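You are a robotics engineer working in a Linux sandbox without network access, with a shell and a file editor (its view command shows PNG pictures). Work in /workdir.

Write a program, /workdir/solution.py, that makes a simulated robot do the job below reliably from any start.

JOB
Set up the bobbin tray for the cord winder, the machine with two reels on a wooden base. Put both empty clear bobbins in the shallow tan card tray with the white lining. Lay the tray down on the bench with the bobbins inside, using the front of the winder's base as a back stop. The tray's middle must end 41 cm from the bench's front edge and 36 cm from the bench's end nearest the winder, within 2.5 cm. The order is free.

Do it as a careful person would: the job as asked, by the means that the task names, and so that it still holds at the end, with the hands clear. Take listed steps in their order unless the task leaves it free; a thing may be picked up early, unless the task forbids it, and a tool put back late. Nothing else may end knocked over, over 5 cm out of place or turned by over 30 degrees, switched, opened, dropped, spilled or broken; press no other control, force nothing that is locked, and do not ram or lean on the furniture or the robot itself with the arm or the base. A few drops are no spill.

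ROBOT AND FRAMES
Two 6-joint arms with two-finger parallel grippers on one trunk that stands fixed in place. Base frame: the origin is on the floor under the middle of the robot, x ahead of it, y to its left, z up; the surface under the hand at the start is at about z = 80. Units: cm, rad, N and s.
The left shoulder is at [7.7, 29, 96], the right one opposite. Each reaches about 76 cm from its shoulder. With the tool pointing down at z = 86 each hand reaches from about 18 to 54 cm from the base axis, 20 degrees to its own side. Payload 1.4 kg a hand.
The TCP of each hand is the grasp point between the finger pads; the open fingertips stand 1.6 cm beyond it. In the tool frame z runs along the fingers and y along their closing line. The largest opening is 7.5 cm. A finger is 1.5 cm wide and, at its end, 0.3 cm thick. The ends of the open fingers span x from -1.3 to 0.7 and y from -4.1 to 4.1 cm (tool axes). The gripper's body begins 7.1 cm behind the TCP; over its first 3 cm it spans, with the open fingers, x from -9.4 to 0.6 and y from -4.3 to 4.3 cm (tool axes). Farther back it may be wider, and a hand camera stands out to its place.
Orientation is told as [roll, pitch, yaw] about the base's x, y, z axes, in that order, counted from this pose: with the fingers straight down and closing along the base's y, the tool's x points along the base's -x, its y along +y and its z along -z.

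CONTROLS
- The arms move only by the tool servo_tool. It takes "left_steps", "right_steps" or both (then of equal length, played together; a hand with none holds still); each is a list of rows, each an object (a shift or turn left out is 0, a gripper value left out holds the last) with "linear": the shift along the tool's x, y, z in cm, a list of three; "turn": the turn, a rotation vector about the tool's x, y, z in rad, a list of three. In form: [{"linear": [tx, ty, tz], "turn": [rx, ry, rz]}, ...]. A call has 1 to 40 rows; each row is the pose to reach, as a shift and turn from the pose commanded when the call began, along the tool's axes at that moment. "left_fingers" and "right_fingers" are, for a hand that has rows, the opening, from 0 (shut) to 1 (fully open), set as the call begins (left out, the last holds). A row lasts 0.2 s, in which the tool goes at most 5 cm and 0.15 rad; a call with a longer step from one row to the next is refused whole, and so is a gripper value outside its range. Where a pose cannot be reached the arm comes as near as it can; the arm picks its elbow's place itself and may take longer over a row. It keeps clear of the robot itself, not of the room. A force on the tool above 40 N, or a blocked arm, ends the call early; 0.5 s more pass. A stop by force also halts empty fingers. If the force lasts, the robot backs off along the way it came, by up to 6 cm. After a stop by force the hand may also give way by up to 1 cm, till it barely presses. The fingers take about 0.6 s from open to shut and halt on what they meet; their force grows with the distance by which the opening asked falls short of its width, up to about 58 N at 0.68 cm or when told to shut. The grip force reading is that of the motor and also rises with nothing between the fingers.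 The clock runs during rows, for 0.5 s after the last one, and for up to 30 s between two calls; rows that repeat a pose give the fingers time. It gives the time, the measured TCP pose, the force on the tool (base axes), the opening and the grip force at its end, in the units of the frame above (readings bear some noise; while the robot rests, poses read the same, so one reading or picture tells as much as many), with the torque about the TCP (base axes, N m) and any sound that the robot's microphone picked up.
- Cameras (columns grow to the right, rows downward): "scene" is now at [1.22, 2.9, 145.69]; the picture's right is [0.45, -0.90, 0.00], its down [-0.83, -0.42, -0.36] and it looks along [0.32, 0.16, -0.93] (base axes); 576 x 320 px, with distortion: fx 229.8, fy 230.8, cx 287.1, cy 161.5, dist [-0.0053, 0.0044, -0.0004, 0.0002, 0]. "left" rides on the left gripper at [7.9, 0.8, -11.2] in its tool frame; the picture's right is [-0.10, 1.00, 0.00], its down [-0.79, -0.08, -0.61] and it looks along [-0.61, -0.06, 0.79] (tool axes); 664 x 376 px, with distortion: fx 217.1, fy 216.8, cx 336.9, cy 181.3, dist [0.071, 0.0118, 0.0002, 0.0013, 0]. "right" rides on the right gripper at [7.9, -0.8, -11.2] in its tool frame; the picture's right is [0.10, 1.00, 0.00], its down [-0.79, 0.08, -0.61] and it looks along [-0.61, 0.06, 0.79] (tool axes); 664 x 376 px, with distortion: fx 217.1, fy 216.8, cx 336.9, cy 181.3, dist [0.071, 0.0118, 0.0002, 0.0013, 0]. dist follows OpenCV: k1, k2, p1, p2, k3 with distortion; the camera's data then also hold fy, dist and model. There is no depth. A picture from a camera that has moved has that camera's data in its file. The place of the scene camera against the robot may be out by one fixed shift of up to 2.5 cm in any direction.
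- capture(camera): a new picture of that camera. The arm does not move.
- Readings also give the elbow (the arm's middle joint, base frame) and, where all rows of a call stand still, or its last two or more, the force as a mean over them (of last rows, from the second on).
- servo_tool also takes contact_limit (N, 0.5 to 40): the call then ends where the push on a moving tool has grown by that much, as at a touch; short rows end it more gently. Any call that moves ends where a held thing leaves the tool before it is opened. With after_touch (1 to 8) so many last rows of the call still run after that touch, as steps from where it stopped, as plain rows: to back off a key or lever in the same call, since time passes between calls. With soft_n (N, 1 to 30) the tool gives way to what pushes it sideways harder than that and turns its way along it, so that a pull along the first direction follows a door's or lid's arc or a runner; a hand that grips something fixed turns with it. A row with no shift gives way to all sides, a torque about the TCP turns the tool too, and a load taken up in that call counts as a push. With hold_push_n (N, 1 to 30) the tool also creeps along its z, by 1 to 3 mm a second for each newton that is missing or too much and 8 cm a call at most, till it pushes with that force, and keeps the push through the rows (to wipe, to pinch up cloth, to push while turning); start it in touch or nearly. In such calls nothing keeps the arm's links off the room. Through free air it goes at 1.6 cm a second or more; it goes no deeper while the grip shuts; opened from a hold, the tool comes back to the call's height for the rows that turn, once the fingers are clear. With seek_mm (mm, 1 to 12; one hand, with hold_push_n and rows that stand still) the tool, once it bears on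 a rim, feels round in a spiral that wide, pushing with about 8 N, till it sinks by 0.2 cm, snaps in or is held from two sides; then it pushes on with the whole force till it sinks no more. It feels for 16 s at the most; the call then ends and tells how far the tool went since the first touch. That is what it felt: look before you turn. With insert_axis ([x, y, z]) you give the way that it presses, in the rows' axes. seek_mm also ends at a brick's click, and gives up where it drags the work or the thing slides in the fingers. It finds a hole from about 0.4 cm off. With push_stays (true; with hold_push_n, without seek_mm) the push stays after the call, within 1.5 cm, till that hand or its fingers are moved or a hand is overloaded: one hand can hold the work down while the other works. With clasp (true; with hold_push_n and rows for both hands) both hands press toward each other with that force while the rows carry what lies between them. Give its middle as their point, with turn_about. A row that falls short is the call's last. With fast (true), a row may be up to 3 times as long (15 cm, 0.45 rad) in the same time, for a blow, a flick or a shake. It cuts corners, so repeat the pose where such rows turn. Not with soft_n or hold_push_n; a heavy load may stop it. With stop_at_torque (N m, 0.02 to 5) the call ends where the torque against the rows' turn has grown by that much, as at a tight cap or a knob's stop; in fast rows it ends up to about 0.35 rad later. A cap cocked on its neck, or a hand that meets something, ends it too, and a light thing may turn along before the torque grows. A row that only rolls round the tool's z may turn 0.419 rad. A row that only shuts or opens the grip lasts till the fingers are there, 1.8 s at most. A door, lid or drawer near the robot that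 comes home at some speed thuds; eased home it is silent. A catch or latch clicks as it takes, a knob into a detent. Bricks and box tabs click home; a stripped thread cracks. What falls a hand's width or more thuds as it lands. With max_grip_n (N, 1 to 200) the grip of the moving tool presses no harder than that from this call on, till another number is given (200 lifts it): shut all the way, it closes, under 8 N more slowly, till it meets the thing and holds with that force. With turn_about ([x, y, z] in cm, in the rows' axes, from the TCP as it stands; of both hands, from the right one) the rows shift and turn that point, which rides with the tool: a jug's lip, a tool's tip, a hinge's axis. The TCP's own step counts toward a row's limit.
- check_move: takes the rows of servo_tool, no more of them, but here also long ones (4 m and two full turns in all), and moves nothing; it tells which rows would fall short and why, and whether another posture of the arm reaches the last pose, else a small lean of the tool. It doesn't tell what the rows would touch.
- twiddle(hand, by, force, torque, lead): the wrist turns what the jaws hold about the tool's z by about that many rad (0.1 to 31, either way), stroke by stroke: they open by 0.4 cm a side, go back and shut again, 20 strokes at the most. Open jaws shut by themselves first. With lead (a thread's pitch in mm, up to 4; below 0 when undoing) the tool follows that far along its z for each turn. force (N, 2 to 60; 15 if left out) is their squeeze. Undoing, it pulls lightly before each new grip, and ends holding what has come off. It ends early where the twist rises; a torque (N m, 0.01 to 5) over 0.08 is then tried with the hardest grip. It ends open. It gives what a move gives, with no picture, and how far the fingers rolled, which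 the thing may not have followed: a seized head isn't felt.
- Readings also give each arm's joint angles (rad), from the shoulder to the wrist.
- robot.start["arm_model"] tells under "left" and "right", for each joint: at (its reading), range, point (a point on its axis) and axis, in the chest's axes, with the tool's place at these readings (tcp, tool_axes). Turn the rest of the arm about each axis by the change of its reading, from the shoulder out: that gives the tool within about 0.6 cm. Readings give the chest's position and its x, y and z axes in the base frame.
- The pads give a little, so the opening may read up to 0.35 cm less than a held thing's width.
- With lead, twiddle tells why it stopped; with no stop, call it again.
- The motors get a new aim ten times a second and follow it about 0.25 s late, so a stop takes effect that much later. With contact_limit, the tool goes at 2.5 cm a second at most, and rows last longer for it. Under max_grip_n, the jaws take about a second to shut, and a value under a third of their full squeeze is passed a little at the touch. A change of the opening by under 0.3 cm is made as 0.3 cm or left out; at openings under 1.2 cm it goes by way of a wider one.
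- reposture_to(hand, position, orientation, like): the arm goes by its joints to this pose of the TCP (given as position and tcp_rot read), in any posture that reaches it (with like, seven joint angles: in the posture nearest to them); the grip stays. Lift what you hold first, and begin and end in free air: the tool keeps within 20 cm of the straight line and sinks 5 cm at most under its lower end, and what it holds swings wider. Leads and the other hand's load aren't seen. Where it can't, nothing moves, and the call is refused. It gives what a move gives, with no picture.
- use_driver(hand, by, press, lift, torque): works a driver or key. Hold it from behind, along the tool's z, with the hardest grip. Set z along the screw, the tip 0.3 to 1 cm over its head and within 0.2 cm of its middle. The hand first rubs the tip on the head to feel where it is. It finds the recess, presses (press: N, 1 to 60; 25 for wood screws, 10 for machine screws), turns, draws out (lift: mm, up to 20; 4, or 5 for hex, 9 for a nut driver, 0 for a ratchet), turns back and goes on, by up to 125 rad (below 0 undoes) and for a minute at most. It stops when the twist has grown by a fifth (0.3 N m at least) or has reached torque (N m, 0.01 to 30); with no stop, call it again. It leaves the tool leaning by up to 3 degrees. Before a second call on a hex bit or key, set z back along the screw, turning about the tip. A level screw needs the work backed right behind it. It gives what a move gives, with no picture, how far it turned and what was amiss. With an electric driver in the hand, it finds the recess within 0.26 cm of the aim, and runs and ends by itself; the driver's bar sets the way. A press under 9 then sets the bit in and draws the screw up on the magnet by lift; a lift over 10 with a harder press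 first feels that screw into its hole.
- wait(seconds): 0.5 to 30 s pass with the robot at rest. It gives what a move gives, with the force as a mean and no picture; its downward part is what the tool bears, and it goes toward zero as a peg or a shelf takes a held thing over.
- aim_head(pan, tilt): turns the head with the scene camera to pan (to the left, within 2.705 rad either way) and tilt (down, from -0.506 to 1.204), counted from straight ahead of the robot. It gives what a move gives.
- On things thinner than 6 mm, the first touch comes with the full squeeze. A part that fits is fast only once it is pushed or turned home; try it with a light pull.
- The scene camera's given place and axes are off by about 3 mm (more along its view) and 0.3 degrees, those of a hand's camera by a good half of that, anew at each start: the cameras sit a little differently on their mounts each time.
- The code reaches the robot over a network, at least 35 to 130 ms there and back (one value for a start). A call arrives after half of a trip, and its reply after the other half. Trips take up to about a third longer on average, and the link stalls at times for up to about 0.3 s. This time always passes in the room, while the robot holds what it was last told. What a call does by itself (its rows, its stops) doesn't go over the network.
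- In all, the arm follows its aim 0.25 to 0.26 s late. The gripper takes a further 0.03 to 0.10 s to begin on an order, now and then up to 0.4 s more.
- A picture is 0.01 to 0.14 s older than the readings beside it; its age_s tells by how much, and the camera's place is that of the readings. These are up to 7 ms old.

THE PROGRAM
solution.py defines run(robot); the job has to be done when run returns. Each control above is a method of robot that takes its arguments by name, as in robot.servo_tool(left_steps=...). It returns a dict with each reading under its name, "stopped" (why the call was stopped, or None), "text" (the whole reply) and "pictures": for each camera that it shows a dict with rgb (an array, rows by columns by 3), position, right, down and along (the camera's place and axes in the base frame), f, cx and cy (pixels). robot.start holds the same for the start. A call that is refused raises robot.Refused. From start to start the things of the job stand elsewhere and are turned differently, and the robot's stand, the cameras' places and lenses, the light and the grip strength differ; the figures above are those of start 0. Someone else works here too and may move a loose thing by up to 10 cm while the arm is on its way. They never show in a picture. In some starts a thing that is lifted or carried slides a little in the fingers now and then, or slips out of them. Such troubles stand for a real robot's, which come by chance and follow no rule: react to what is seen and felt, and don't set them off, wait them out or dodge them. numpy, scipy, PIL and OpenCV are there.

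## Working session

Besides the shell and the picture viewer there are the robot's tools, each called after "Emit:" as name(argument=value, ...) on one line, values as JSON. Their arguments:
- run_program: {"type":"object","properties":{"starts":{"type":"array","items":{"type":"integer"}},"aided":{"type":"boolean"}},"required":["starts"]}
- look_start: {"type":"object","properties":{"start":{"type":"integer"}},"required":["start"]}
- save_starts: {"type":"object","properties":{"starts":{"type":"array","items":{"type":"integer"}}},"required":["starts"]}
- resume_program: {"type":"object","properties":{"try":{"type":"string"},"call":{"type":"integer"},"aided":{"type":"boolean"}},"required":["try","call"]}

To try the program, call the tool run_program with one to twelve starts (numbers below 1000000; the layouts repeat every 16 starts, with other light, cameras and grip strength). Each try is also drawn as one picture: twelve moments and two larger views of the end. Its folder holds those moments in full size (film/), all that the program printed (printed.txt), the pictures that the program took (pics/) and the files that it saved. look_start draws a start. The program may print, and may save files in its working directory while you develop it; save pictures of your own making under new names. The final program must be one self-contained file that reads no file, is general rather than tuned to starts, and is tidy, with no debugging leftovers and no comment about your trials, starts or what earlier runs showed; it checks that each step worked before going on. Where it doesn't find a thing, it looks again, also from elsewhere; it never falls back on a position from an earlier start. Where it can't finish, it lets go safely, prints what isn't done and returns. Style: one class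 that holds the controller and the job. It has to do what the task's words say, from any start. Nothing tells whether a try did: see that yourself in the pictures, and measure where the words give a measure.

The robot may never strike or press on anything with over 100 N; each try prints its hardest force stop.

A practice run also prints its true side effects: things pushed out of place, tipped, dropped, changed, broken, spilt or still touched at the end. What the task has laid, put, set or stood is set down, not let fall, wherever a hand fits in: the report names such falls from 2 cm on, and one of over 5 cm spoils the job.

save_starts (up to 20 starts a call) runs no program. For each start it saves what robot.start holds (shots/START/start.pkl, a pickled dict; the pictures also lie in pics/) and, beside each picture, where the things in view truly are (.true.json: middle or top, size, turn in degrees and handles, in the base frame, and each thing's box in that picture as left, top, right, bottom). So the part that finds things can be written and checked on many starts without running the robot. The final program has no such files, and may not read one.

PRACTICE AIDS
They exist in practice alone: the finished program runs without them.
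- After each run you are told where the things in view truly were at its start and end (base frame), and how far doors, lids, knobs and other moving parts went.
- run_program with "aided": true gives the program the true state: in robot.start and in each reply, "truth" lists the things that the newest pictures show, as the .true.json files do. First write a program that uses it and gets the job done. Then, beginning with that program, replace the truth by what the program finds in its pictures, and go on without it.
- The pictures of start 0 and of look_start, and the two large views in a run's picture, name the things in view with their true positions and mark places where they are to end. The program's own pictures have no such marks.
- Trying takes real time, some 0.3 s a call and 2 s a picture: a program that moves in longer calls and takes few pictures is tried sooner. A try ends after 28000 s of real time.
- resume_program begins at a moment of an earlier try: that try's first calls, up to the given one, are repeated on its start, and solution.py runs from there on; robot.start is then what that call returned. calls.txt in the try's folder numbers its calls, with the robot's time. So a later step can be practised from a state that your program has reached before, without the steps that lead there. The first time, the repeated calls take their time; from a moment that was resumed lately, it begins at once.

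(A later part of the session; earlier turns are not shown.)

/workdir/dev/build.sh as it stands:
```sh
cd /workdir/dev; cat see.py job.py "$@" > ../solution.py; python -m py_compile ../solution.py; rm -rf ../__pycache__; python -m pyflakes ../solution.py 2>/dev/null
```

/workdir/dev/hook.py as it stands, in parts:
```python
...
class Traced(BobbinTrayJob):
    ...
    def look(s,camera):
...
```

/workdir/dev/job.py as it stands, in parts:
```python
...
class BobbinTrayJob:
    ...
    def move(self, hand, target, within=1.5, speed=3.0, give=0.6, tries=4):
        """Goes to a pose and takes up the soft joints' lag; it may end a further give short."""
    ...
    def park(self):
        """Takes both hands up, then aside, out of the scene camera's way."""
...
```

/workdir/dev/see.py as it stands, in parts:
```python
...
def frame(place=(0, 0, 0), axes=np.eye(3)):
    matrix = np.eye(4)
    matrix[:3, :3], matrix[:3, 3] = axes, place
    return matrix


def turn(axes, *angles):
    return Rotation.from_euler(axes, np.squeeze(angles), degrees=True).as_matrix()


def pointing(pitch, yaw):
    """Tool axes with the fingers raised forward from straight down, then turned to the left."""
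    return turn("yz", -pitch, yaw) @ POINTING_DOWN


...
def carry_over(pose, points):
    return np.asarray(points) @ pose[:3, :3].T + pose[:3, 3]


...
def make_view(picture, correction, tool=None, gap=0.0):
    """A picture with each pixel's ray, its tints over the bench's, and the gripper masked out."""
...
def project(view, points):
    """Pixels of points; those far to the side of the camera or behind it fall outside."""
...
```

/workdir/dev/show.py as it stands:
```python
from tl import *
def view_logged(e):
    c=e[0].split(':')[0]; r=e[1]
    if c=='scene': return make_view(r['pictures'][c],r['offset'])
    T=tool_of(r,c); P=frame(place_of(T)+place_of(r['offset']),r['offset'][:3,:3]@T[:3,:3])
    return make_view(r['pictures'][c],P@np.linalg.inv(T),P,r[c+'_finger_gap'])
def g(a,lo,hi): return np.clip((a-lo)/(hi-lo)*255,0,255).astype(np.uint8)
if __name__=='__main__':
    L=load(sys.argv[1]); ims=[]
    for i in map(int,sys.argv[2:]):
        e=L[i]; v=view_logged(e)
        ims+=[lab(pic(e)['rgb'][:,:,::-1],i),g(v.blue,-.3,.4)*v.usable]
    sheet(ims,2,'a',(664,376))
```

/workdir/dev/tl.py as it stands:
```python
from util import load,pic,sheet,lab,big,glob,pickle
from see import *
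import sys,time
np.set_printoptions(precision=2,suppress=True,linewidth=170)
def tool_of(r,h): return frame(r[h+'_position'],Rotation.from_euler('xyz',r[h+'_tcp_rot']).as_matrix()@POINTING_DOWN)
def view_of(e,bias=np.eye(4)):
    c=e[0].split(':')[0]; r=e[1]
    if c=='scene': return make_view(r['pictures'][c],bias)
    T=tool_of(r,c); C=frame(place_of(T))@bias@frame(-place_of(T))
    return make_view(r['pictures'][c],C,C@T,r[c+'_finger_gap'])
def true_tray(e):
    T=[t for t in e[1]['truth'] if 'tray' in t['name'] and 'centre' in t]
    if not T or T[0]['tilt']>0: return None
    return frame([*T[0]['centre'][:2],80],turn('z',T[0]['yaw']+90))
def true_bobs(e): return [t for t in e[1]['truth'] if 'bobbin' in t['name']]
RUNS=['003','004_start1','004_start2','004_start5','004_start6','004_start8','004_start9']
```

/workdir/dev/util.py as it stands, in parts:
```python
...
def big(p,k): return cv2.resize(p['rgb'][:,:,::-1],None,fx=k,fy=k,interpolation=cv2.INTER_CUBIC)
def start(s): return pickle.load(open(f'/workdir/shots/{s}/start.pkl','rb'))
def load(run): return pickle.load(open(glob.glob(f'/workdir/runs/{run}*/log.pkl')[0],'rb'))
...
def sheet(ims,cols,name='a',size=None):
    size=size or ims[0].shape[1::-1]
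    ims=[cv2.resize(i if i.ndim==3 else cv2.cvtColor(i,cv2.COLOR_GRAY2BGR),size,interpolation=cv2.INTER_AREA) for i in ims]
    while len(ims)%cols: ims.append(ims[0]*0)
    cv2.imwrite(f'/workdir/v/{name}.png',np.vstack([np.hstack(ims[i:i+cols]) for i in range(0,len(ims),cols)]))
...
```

View /workdir/v/a.png

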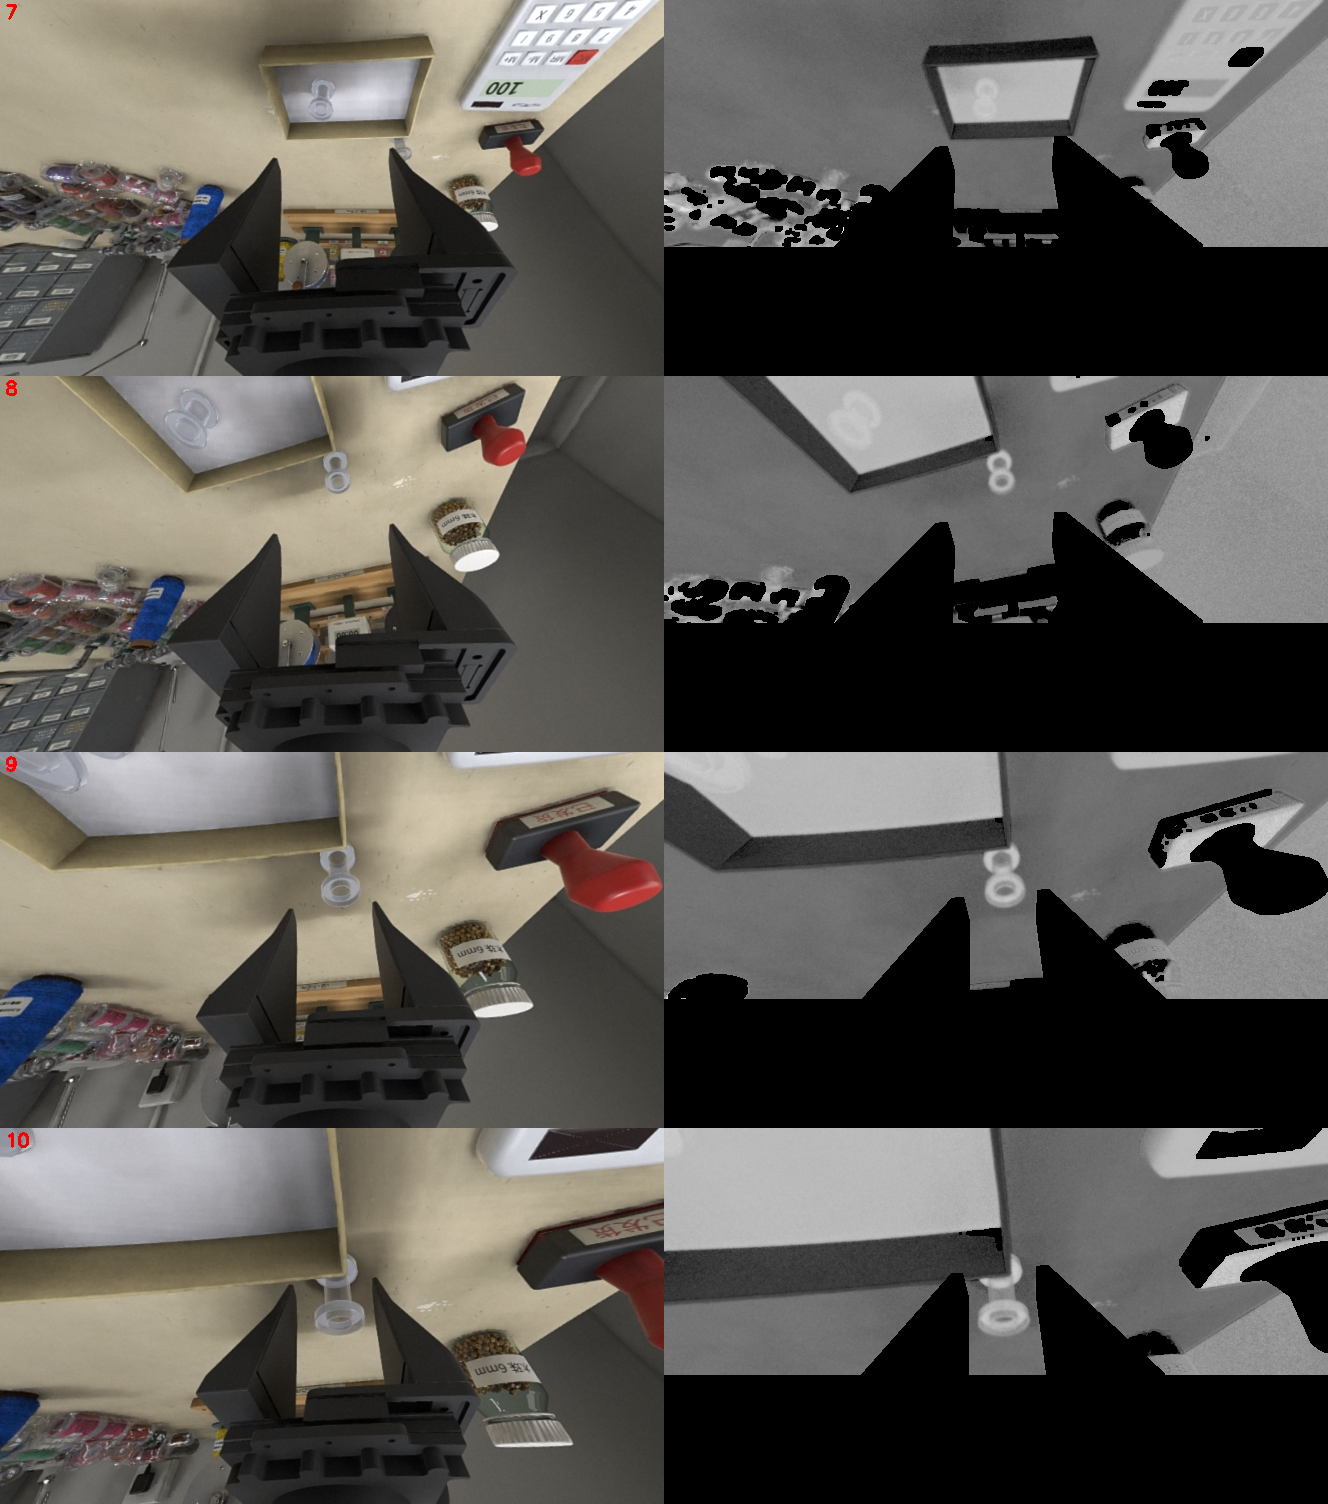

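```bash
cd /workdir; ls runs/006_start0/film; tail -32 runs/006_start0/trace.txt | cut -c1-200; python - <<'E'
import json,glob
seen=set()
for f in sorted(glob.glob('/workdir/shots/0/pics/*.true.json')):
    d=json.load(open(f)); print(f,[k for k in d])
    for t in d['things']:
        if t['name'] not in seen: seen.add(t['name']); print('  ',{k:v for k,v in t.items() if k!='box'})
E
```

```text
00_0s.png
01_8s.png
02_31s.png
03_43s.png
04_52s.png
05_72s.png
06_83s.png
07_100s.png
08_111s.png
09_125s.png
10_146s.png
11_154s.png
 103.7 look 14 right calibrate<calibrate bobbin[40.5 -6.  82.5]y-78.0t0 bobbin[40.6  0.  82.5]y48.0t0 tray[40.7 -2.9 81.9]y-90.0t0
 103.7 CAL right [ 1.43 -0.31  0.05] [-6.29 -0.94  2.07] m0.72
 105.5   bring_tray<run right [ 40.62 -11.46  86.1 ] p40 y0 err [-0.13 -0.26  0.37] 0.8 F [-1.9, -0.6, 0.9] gap 2.6  
 106.4   bring_tray<run right [ 40.62 -11.46  86.1 ] p40 y0 err [-0.12 -0.18 -0.2 ] 0.3 F [-3.6, -0.8, 1.2] gap 2.6  
 108.0   bring_tray<run right [ 40.62 -11.46  82.6 ] p40 y0 err [0.5  0.27 0.5 ] 0.7 F [0.3, 0.7, 2.8] gap 2.6  
 108.9   bring_tray<run right [ 40.62 -11.46  82.6 ] p40 y0 err [-0.    0.04 -0.08] 0.6 F [-1.6, 1.0, 3.7] gap 2.6  
 111.1   fingers right 0 -> 0.23 33.0
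 112.6   carry_tray<bring_tray right [ 40.61 -11.45  85.48] p40 y1 err [-0.57 -0.32 -1.21] 1.9 F [0.3, -0.3, -3.5] gap 0.23  
 113.7   carry_tray<bring_tray right [ 40.61 -11.45  85.48] p40 y1 err [-0.11 -0.06 -0.02] 0.7 F [0.5, 0.3, -4.1] gap 0.23  
 118.5   carry_tray<bring_tray right [ 63.14 -14.66  85.28] p40 y0 err [0.16 0.35 1.56] 1.9 F [-6.8, -1.1, -1.2] gap 0.23  
 119.6   carry_tray<bring_tray right [ 63.14 -14.66  85.28] p40 y0 err [ 0.03 -0.02  0.09] 0.5 F [-0.5, 0.4, 0.5] gap 0.23  
 120.6   set_down<carry_tray right [ 63.14 -14.66  85.37] p40 y0 err [ 0.07  0.   -0.09] 0.4 F [-6.7, -1.3, -0.6] gap 0.23  
 122.1   set_down<carry_tray right [ 63.14 -14.66  82.28] p40 y0 err [0.26 0.06 0.4 ] 0.7 F [5.6, 1.5, 1.2] gap 0.23  
 123.1   set_down<carry_tray right [ 63.14 -14.66  82.28] p40 y0 err [0.27 0.01 0.31] 0.8 F [-0.8, -0.3, 1.8] gap 0.23  
 124.8   carry_tray<bring_tray right [ 65.84 -14.66  82.59] p40 y0 err [-0.4   0.02  0.1 ] 0.5 F [-10.4, -2.2, 2.7] gap 0.23  
 125.8   carry_tray<bring_tray right [ 65.84 -14.66  82.59] p40 y0 err [-0.37  0.02  0.12] 0.9 F [-12.7, -1.3, 2.5] gap 0.23  
 127.3   fingers right 2.6 -> 2.62 0.1
 128.8   park<look_around right [ 66.05 -14.54  89.  ] p41 y0 err [-0.15 -0.3  -2.63] 2.4 F [-1.5, 0.6, -2.6] gap 2.62  
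 130.1   park<look_around right [ 66.05 -14.54  89.  ] p41 y0 err [-0.4  -0.16 -0.73] 1.5 F [8.8, 2.1, -3.5] gap 2.62  
 131.8   park<look_around right [ 54.96 -14.7   97.  ] p39 y0 err [0.5  0.13 1.07] 2.5 F [7.1, 1.6, 0.8] gap 2.62  
 135.2   park<look_around right [ 27. -38. 102.] p20 y-15 err [-0.37 -0.01  0.26] 0.6 F [1.9, 0.4, -1.2] gap 2.62  
 136.7   fingers right 7.5 -> 7.5 0.1
 137.7 look 15 scene look_around<survey bobbin[65.  -8.5 82.5]y-78.0t0 bobbin[65.1 -2.5 82.5]y48.0t0 tray[65.2 -5.5 81.9]y-90.0t0
 137.7 SURVEY tray [67.06 -5.53 80.  ] 0.6 m0.73 stop [67.15 -6.14 80.  ] goal [66.16 -6.14 80.  ] [ 57.56 -35.45  81.46]L47 m0.78 [68.55 -2.71 81.45]L89 m0.76
 146.4   work_with<work_with left [51.93 -5.53 97.  ] p45 y-0 err [0.14 0.17 0.63] 1.3 F [-6.4, 7.9, -4.3] gap 7.5  
 146.4 look 16 left calibrate<calibrate bobbin[65.  -8.5 82.5]y-78.0t0 bobbin[65.1 -2.5 82.5]y48.0t0 tray[65.2 -5.5 81.9]y-90.0t0
 146.4 CAL left [ 2.88  0.38 -0.21] [2.46 1.89 0.22] m0.70
 146.4 INSIDE [0.   2.99 2.45] [ 0.   -2.99  2.45]
 151.2   park<look_around left [ 27.  38. 102.] p20 y15 err [ 0.19 -0.13  0.24] 1.3 F [-0.1, -1.4, -2.8] gap 7.5  
 152.5   fingers left 7.5 -> 7.5 0.1
 153.6 look 17 scene look_around<survey bobbin[65.  -8.5 82.5]y-78.0t0 bobbin[65.1 -2.5 82.5]y48.0t0 tray[65.2 -5.5 81.9]y-90.0t0
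 153.6 SURVEY tray [67.05 -5.52 80.  ] 0.3 m0.73 stop [67.15 -6.14 80.  ] goal [66.16 -6.14 80.  ] [ 57.54 -35.33  81.46]L229 m0.79 [68.6  -2.58 81.45]L86 m0.73
/workdir/shots/0/pics/000_left.true.json ['time_s', 'things']
   {'name': 'empty bobbin', 'centre': [47.9, -19.7, 82.2], 'size': [2.9, 2.9, 4.4], 'yaw': -68.0, 'tilt': 0, 'foot_top_z': [80.0, 84.4]}
   {'name': 'kraft sample tray', 'top': [40.7, -2.9, 80.2], 'size': [16.7, 10.0], 'yaw': -90.0}
   {'name': 'packing bench', 'centre': [68.8, -70.0, 40.0], 'size': [200.0, 91.6, 80.0], 'yaw': -90.0, 'tilt': 0, 'foot_top_z': [0.0, 80.0]}
   {'name': 'calculator', 'centre': [33.0, 20.0, 81.0], 'size': [10.0, 14.5, 2.0], 'yaw': -96.0, 'tilt': 0, 'foot_top_z': [80.0, 82.0]}
   {'name': 'rubber stamp', 'centre': [45.0, 23.0, 83.9], 'size': [6.2, 3.0, 7.8], 'yaw': -82.0, 'tilt': 0, 'foot_top_z': [80.0, 87.8], 'handles': [[45.0, 23.0, 86.0]]}
   {'name': 'order card', 'centre': [35.0, -60.0, 80.0], 'size': [12.7, 7.6, 0.0], 'yaw': -90.0, 'tilt': 0, 'foot_top_z': [80.0, 80.0]}
   {'name': 'bead jar lid', 'centre': [59.0, 23.0, 88.9], 'size': [5.1, 5.1, 1.5], 'yaw': -80.0, 'tilt': 0, 'foot_top_z': [88.1, 89.6]}
   {'name': 'wrapped lilac spool', 'centre': [52.7, -50.9, 81.4], 'size': [2.9, 2.9, 4.4], 'yaw': 174.0, 'tilt': 90, 'foot_top_z': [80.0, 82.9]}
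   {'name': 'bead jar', 'centre': [59.0, 23.0, 84.6], 'size': [6.0, 6.0, 9.3], 'yaw': -80.0, 'tilt': 0, 'foot_top_z': [80.0, 89.3]}
   {'name': 'wrapped coral spool', 'centre': [53.8, -46.4, 81.4], 'size': [2.9, 2.9, 4.4], 'yaw': 72.0, 'tilt': 90, 'foot_top_z': [80.0, 82.9]}
   {'name': 'wrapped ivory spool', 'centre': [55.4, -35.7, 81.4], 'size': [2.9, 2.9, 4.4], 'yaw': 46.0, 'tilt': 90, 'foot_top_z': [80.0, 82.9]}
   {'name': 'blossom twin pack', 'centre': [58.5, -41.1, 81.4], 'size': [2.9, 2.9, 8.9], 'yaw': -52.0, 'tilt': 90, 'foot_top_z': [80.0, 82.9]}
   {'name': 'wrapped dusky rose spool', 'centre': [54.9, -64.2, 81.5], 'size': [3.8, 3.0, 5.6], 'yaw': -17.0, 'tilt': 90, 'foot_top_z': [79.8, 83.2]}
   {'name': 'clear pack of orange cord', 'centre': [58.7, -53.6, 81.5], 'size': [13.9, 9.2, 3.1], 'yaw': -90.0, 'tilt': 0, 'foot_top_z': [80.0, 83.1]}
/workdir/shots/0/pics/000_right.true.json ['time_s', 'things']
/workdir/shots/0/pics/000_scene.true.json ['time_s', 'things']
```

View /workdir/runs/006_start0/film.png

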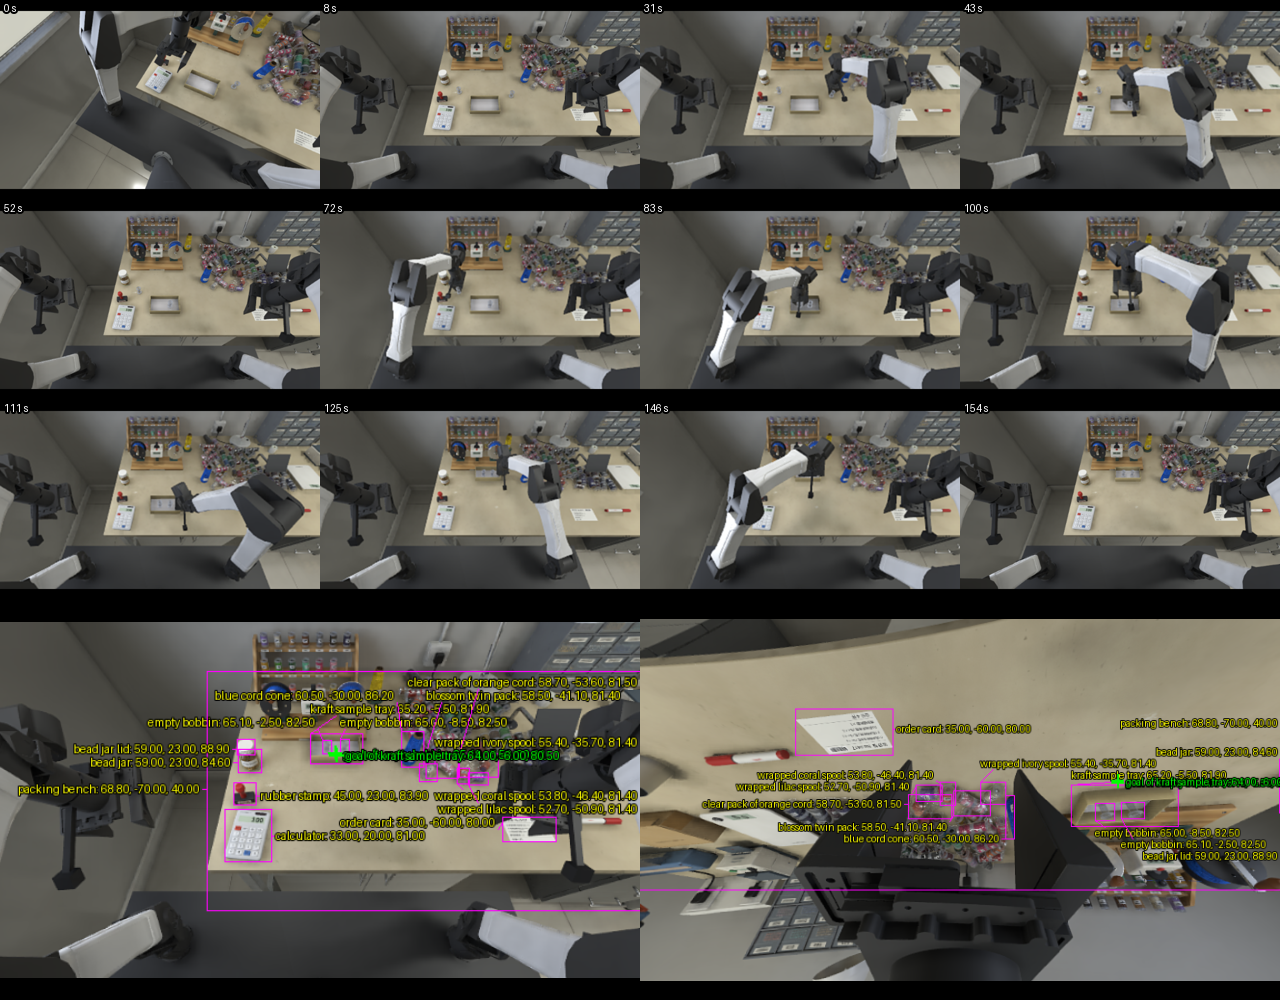

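```bash
cd /workdir/dev; python - <<'E'
from show import *
L=load('006_start0')
a=pic(L[17])['rgb'][20:150,180:380,::-1]
b=cv2.imread('/workdir/runs/006_start0/film/09_125s.png'); print(b.shape)
k=b.shape[1]/576
b=b[int(20*k):int(150*k),int(180*k):int(380*k)]
c=pic(L[16])['rgb'][:,:,::-1][::-1,::-1]
d=pic(L[14])['rgb'][:,:,::-1][::-1,::-1]
ims=[cv2.resize(i,(800,520),interpolation=cv2.INTER_CUBIC) for i in (a,b,c,d)]
sheet(ims,2)
for e in L[-3:]:
    print([t for t in e[1]['truth'] if 'wind' in t['name'] or 'crank' in t['name']])
E
```

```text
(400, 640, 3)
[]
[{'name': 'winder crank', 'centre': [76.1, -10.5, 92.8], 'handles': [[69.7, -10.3, 98.3]], 'moves': 'turns', 'axis': [1.0, 0.0, 0.0], 'pivot': [76.5, -10.5, 92.5], 'now': -1.6, 'shut_open': [0.0, 360.0]}, {'name': 'supply reel crank', 'centre': [76.1, 14.5, 92.8], 'handles': [[69.7, 14.5, 98.3]], 'moves': 'turns', 'axis': [1.0, 0.0, 0.0], 'pivot': [76.5, 14.5, 92.5], 'now': 0.0, 'shut_open': [0.0, 360.0]}]
[]
```

View /workdir/v/a.png

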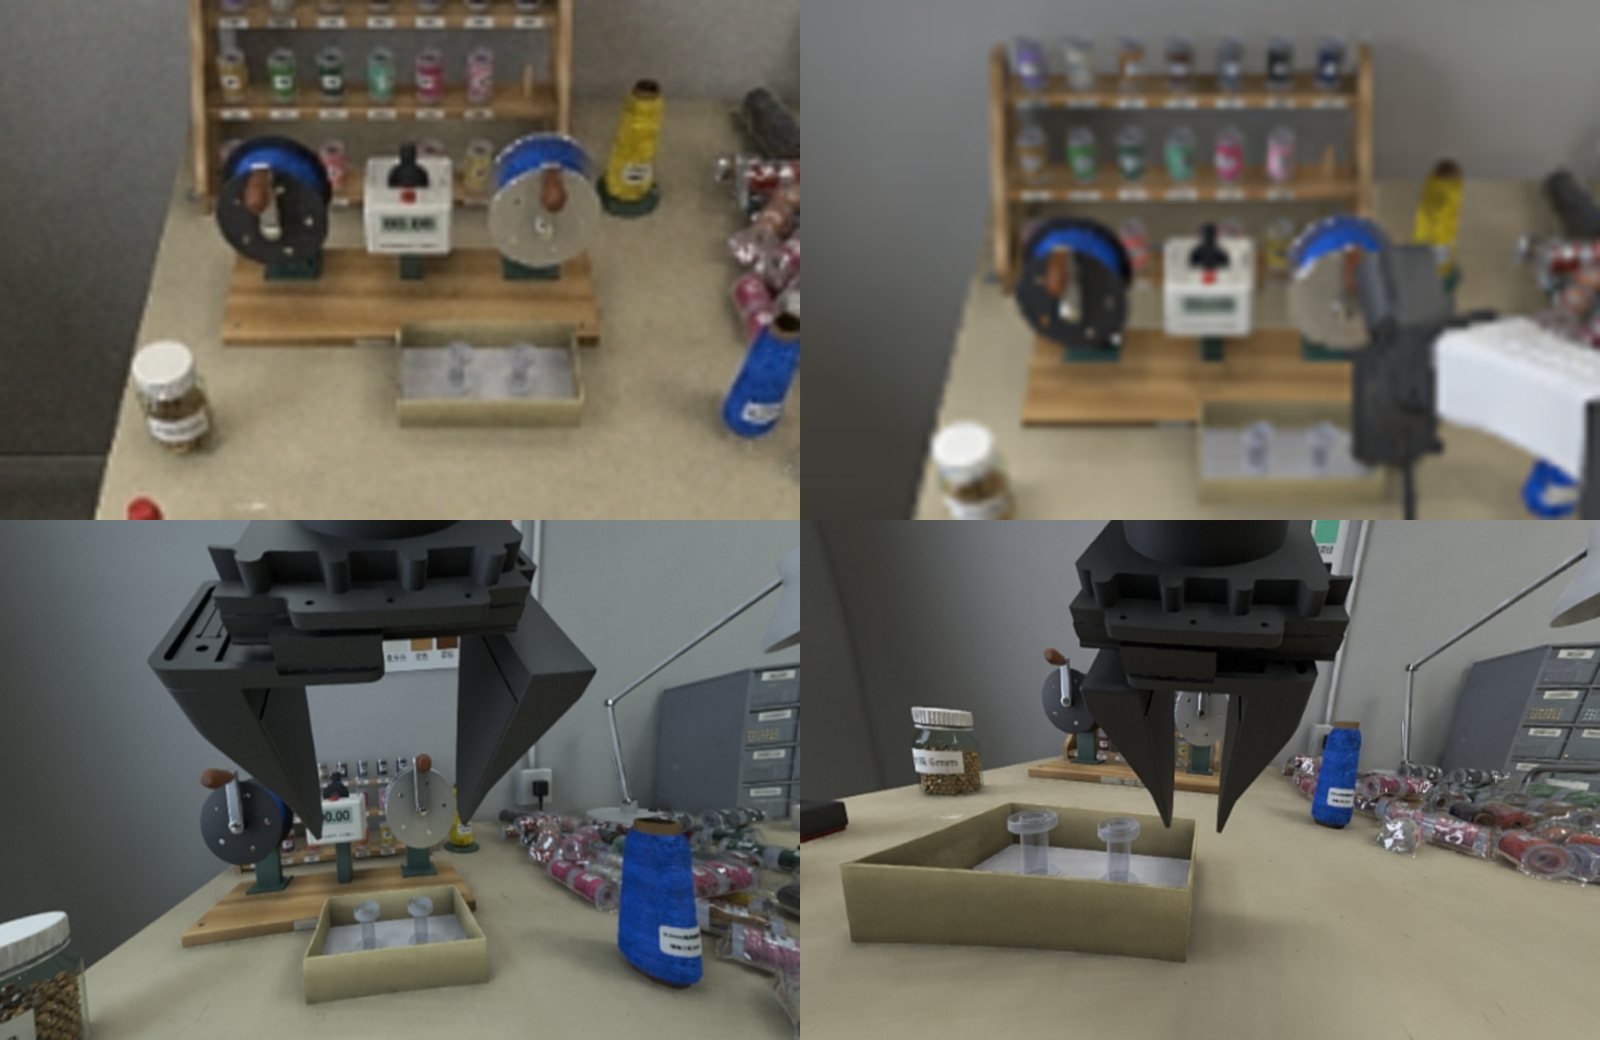

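```bash
cd /workdir/dev; python - <<'E'
from show import *
from util import start
ims=[]
def over(r,cam,hand,k=4,crop=None):
    p=r['pictures'][cam]; v=make_view(p,np.eye(4)); T=tool_of(r,hand)
    im=big(p,k); im=(255*(im/255.)**0.6).astype(np.uint8)
    for z in (0,-7,-10,-13,-16,-19):
        for y in (-4.3,4.3):
            P=project(v,carry_over(T,np.array([[x,y,z] for x in np.linspace(-9.4,0.6,10)])))
            cv2.polylines(im,[((P+.5)*k).astype(np.int32)],False,(0,0,255) if y>0 else (0,255,0),1)
    c=project(v,carry_over(T,[0,0,-10]))*k
    x0,y0=int(max(0,c[0]-300)),int(max(0,c[1]-300))
    return im[y0:y0+600,x0:x0+600]
L=load('006_start0')
r=L[17][1]
ims+=[over(r,'scene','left'),over(r,'scene','right')]
s=start(0); ims+=[over(s,'scene','left'),over(s,'left','right'),over(s,'right','left')]
s=start(3); ims+=[over(s,'scene','left')]
sheet(ims,3,size=(600,600))
E
```

```text
Traceback (most recent call last):
  File "<stdin>", line 19, in <module>
  File "/workdir/dev/util.py", line 40, in sheet
    ims=[cv2.resize(i if i.ndim==3 else cv2.cvtColor(i,cv2.COLOR_GRAY2BGR),size,interpolation=cv2.INTER_AREA) for i in ims]
         ~~~~~~~~~~^^^^^^^^^^^^^^^^^^^^^^^^^^^^^^^^^^^^^^^^^^^^^^^^^^^^^^^^^^^^^^^^^^^^^^^^^^^^^^^^^^^^^^^^^^
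cv2.error: OpenCV(4.12.0) /io/opencv/modules/imgproc/src/resize.cpp:4208: error: (-215:Assertion failed) !ssize.empty() in function 'resize'
```

View /workdir/v/a.png

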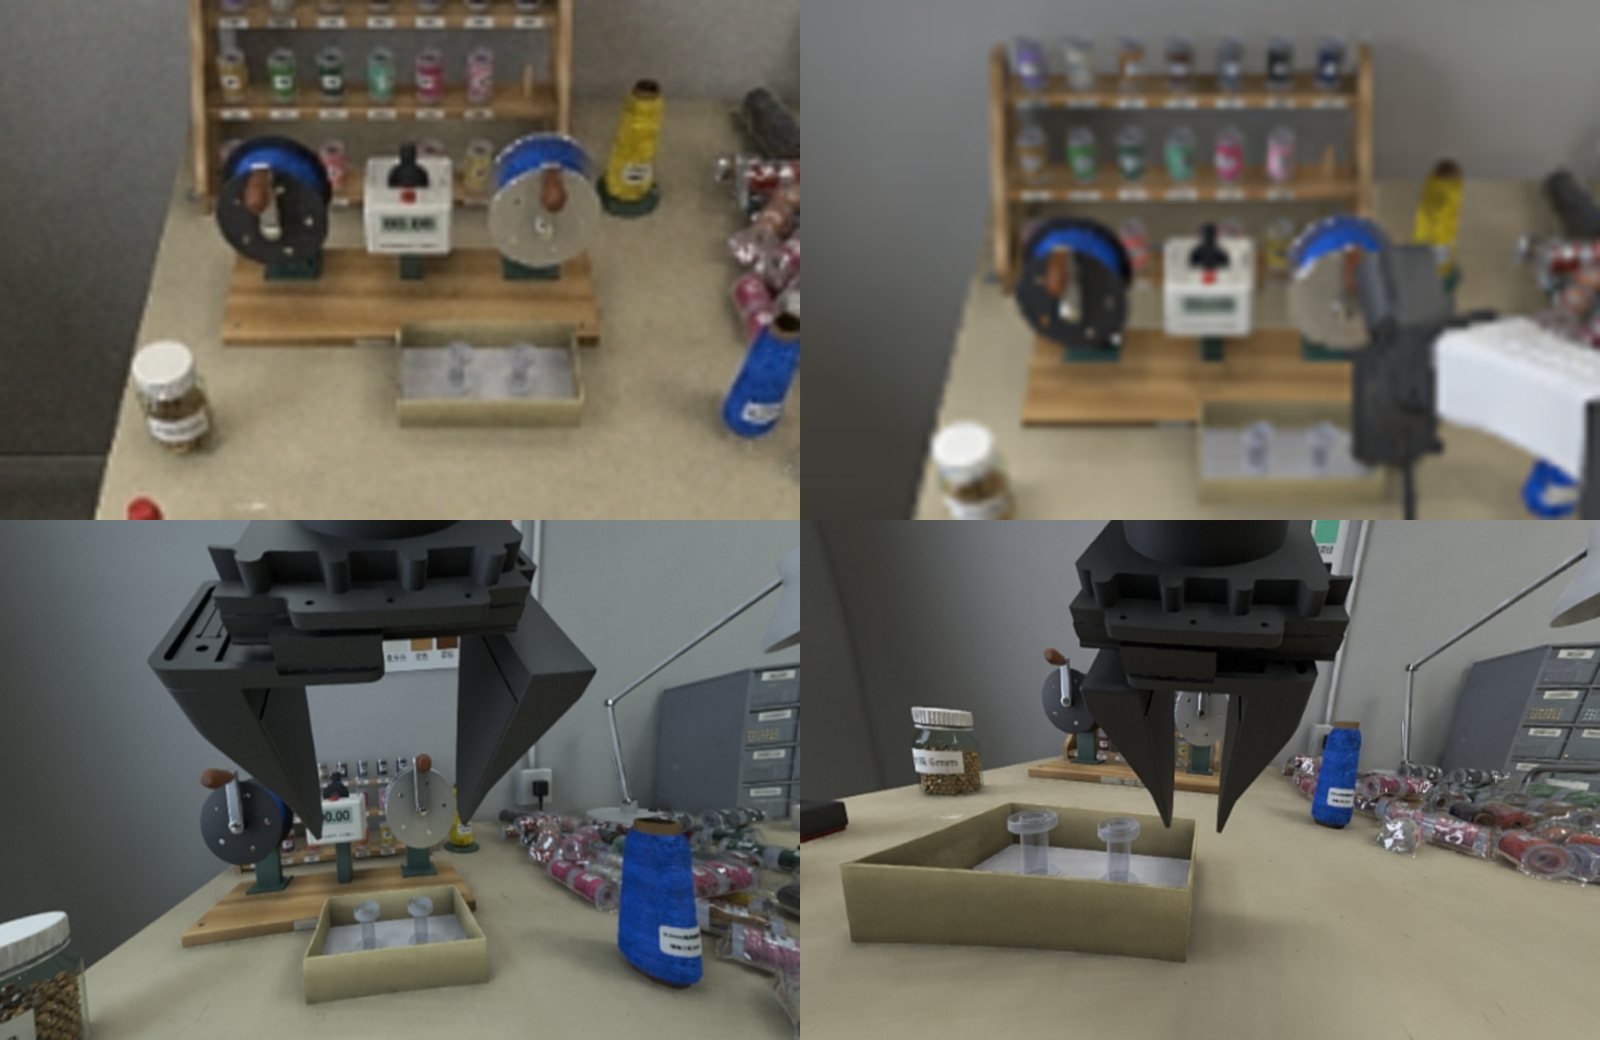

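```bash
cd /workdir/dev; cat > sc_shape.py <<'E'

def scenario(j):
    def go():
        j.park()
        j.readings=j.robot.aim_head(pan=0.0,tilt=1.0)
        j.move('right',frame([45,-10,108],pointing(60,0)))
        j.move('right',frame([50,-5,112],turn('x',60)@pointing(85,0)),give=5)
        j.move('right',frame([50,-5,112],turn('x',90)@pointing(85,0)),give=5)
        j.look('scene')
        j.move('right',frame([50,-5,105],pointing(70,0)),give=5)
        j.look('scene')
        j.move('right',frame([45,-8,95],pointing(40,0)),give=5)
        j.move('left',frame([38,24,98],pointing(60,-80)),give=5)
        j.look('left')
    j.run=go
E
sh build.sh hook.py sc_shape.py
```

```text
(no output)
```

Emit:
run_program(starts=[0], aided=true)

```text
start 0: the program ran to its end; ended at 28 s after 14 calls; force stops 0; side effects: none; picture: runs/007_start0/film.png
truly, at the start (base frame, cm): empty bobbin middle [47.9, -19.7, 82.2], turned -68.0 degrees; kraft sample tray top [40.7, -2.9, 80.2], turned -90.0 degrees; empty bobbin middle [50.8, 13.1, 82.2], turned 38.0 degrees; kraft sample tray middle [40.7, -2.9, 81.9], turned -90.0 degrees; packing bench middle [68.8, -70.0, 40.0], turned -90.0 degrees; calculator middle [33.0, 20.0, 81.0], turned -96.0 degrees; rubber stamp middle [45.0, 23.0, 83.9], turned -82.0 degrees; order card middle [35.0, -60.0, 80.0], turned -90.0 degrees; bead jar lid middle [59.0, 23.0, 88.9], turned -80.0 degrees; wrapped lilac spool middle [52.7, -50.9, 81.4], turned 174.0 degrees; bead jar middle [59.0, 23.0, 84.6], turned -80.0 degrees; wrapped coral spool middle [53.8, -46.4, 81.4], turned 72.0 degrees; wrapped ivory spool middle [55.4, -35.7, 81.4], turned 46.0 degrees; blossom twin pack middle [58.5, -41.1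, 81.4], turned -52.0 degrees; wrapped dusky rose spool middle [54.9, -64.2, 81.5], turned -17.0 degrees; clear pack of orange cord middle [58.7, -53.6, 81.5], turned -90.0 degrees
truly, at the end (base frame, cm): empty bobbin middle [47.9, -19.7, 82.2], turned -68.0 degrees; kraft sample tray top [40.7, -2.9, 80.2], turned -90.0 degrees; empty bobbin middle [50.8, 13.1, 82.2], turned 38.0 degrees; kraft sample tray middle [40.7, -2.9, 81.9], turned -90.0 degrees; packing bench middle [68.8, -70.0, 40.0], turned -90.0 degrees; rubber stamp middle [45.0, 23.0, 83.9], turned -82.0 degrees; calculator middle [33.0, 20.0, 81.0], turned -96.0 degrees; bead jar lid middle [59.0, 23.0, 88.9], turned -80.0 degrees; bead jar middle [59.0, 23.0, 84.6], turned -80.0 degrees; blue cord cone middle [60.5, -30.0, 86.2], turned -90.0 degrees; counter reset button middle [74.6, 2.0, 94.4], slid to -0.0 (shut 0.0, open 0.2); winder crank middle [76.1, -10.5, 92.8], turned to 0.0 degrees (shut 0.0, open 360.0); wrapped ivory spool middle [55.4, -35.7, 81.4], turned 46.0 degrees; blossom twin pack middle [58.5, -41.1, 81.4], turned -52.0 degrees; supply reel crank middle [76.1, 14.5, 92.8], turned to 0.0 degrees (shut 0.0, open 360.0); camel twin pack middle [65.9, -40.3, 81.4], turned -52.0 degrees
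truly, parts that move: winder crank turns from 0 (shut) to 360 (open) degrees: 0 at the start, 0 to 0 on the way, 0 at the end; supply reel crank turns from 0 (shut) to 360 (open) degrees: 0 at the start, 0 to 0 on the way, 0 at the end; counter reset button slides from 0 (shut) to 2 (open) mm: -0 at the start, -0 to -0 on the way, -0 at the end
```

```bash
cd /workdir/dev; cut -c1-150 ../runs/007_start0/trace.txt | tail -12; python - <<'E'
from show import *
ims=[]
def over(r,cam,hand,k=4):
    p=r['pictures'][cam]; v=make_view(p,np.eye(4)); T=tool_of(r,hand)
    im=big(p,k); im=(255*(im/255.)**0.55).astype(np.uint8)
    for z in (0,-7,-12,-17,-22):
        P=project(v,carry_over(T,np.array([[x,0,z] for x in np.linspace(-15,10,11)])))
        cv2.polylines(im,[((P+.5)*k).astype(np.int32)],False,(0,0,255),1)
    for x in (-15,-10,-5,0,5,10):
        P=project(v,carry_over(T,np.array([[x,0,z] for z in np.linspace(-22,0,11)])))
        cv2.polylines(im,[((P+.5)*k).astype(np.int32)],False,(0,255,0),1)
    c=project(v,carry_over(T,[0,0,-10]))*k
    x0,y0=int(max(0,c[0]-400)),int(max(0,c[1]-400))
    return im[y0:y0+800,x0:x0+800]
L=load('007_start0')
ims+=[over(L[0][1],'scene','right'),over(L[2][1],'left','right',3)]
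sheet(ims,2,size=(800,800))
E
```

```text
   3.9   fingers left 7.5 -> 7.5 0.0
   5.6   park<go right [ 27. -38. 102.] p20 y-15 err [ 0.05 -0.02  0.04] 0.4 F [1.9, -2.3, 3.0] gap 7.5  
   7.0   fingers right 7.5 -> 7.5 0.0
  11.5   go<run right [ 45. -10. 108.] p60 y-0 err [-0.28 -0.22 -0.35] 0.4 F [-4.5, -5.1, -3.7] gap 7.5  
  14.8   go<run right [ 50.  -5. 112.] p88 y-0 err [0.16 0.11 0.76] 1.0 F [0.5, -1.0, 2.8] gap 7.5  
  16.8   go<run right [ 50.  -5. 112.] p90 y-0 err [-0.02  0.16  0.05] 0.4 F [-1.0, 0.9, 2.4] gap 7.5  
  16.8 look 0 scene go<run bobbin[ 47.9 -19.7  82.2]y-68.0t0 bobbin[50.8 13.1 82.2]y38.0t0 tray[40.7 -2.9 81.9]y-90.0t0
  21.2   go<run right [ 50.  -5. 105.] p70 y-0 err [ 0.01 -0.08 -0.42] 1.2 F [-4.4, -3.4, -1.8] gap 7.5  
  21.2 look 1 scene go<run bobbin[ 47.9 -19.7  82.2]y-68.0t0 bobbin[50.8 13.1 82.2]y38.0t0 tray[40.7 -2.9 81.9]y-90.0t0
  23.3   go<run right [45. -8. 95.] p40 y-0 err [-0.06 -0.02  0.13] 1.3 F [-1.8, -1.1, -0.2] gap 7.5  
  28.0   go<run left [38. 24. 98.] p60 y-80 err [-0.04  0.14  0.09] 0.6 F [-4.8, -2.9, -2.1] gap 7.5  
  28.0 look 2 left go<run bobbin[ 47.9 -19.7  82.2]y-68.0t0 bobbin[50.8 13.1 82.2]y38.0t0 tray[40.7 -2.9 81.9]y-90.0t0
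```

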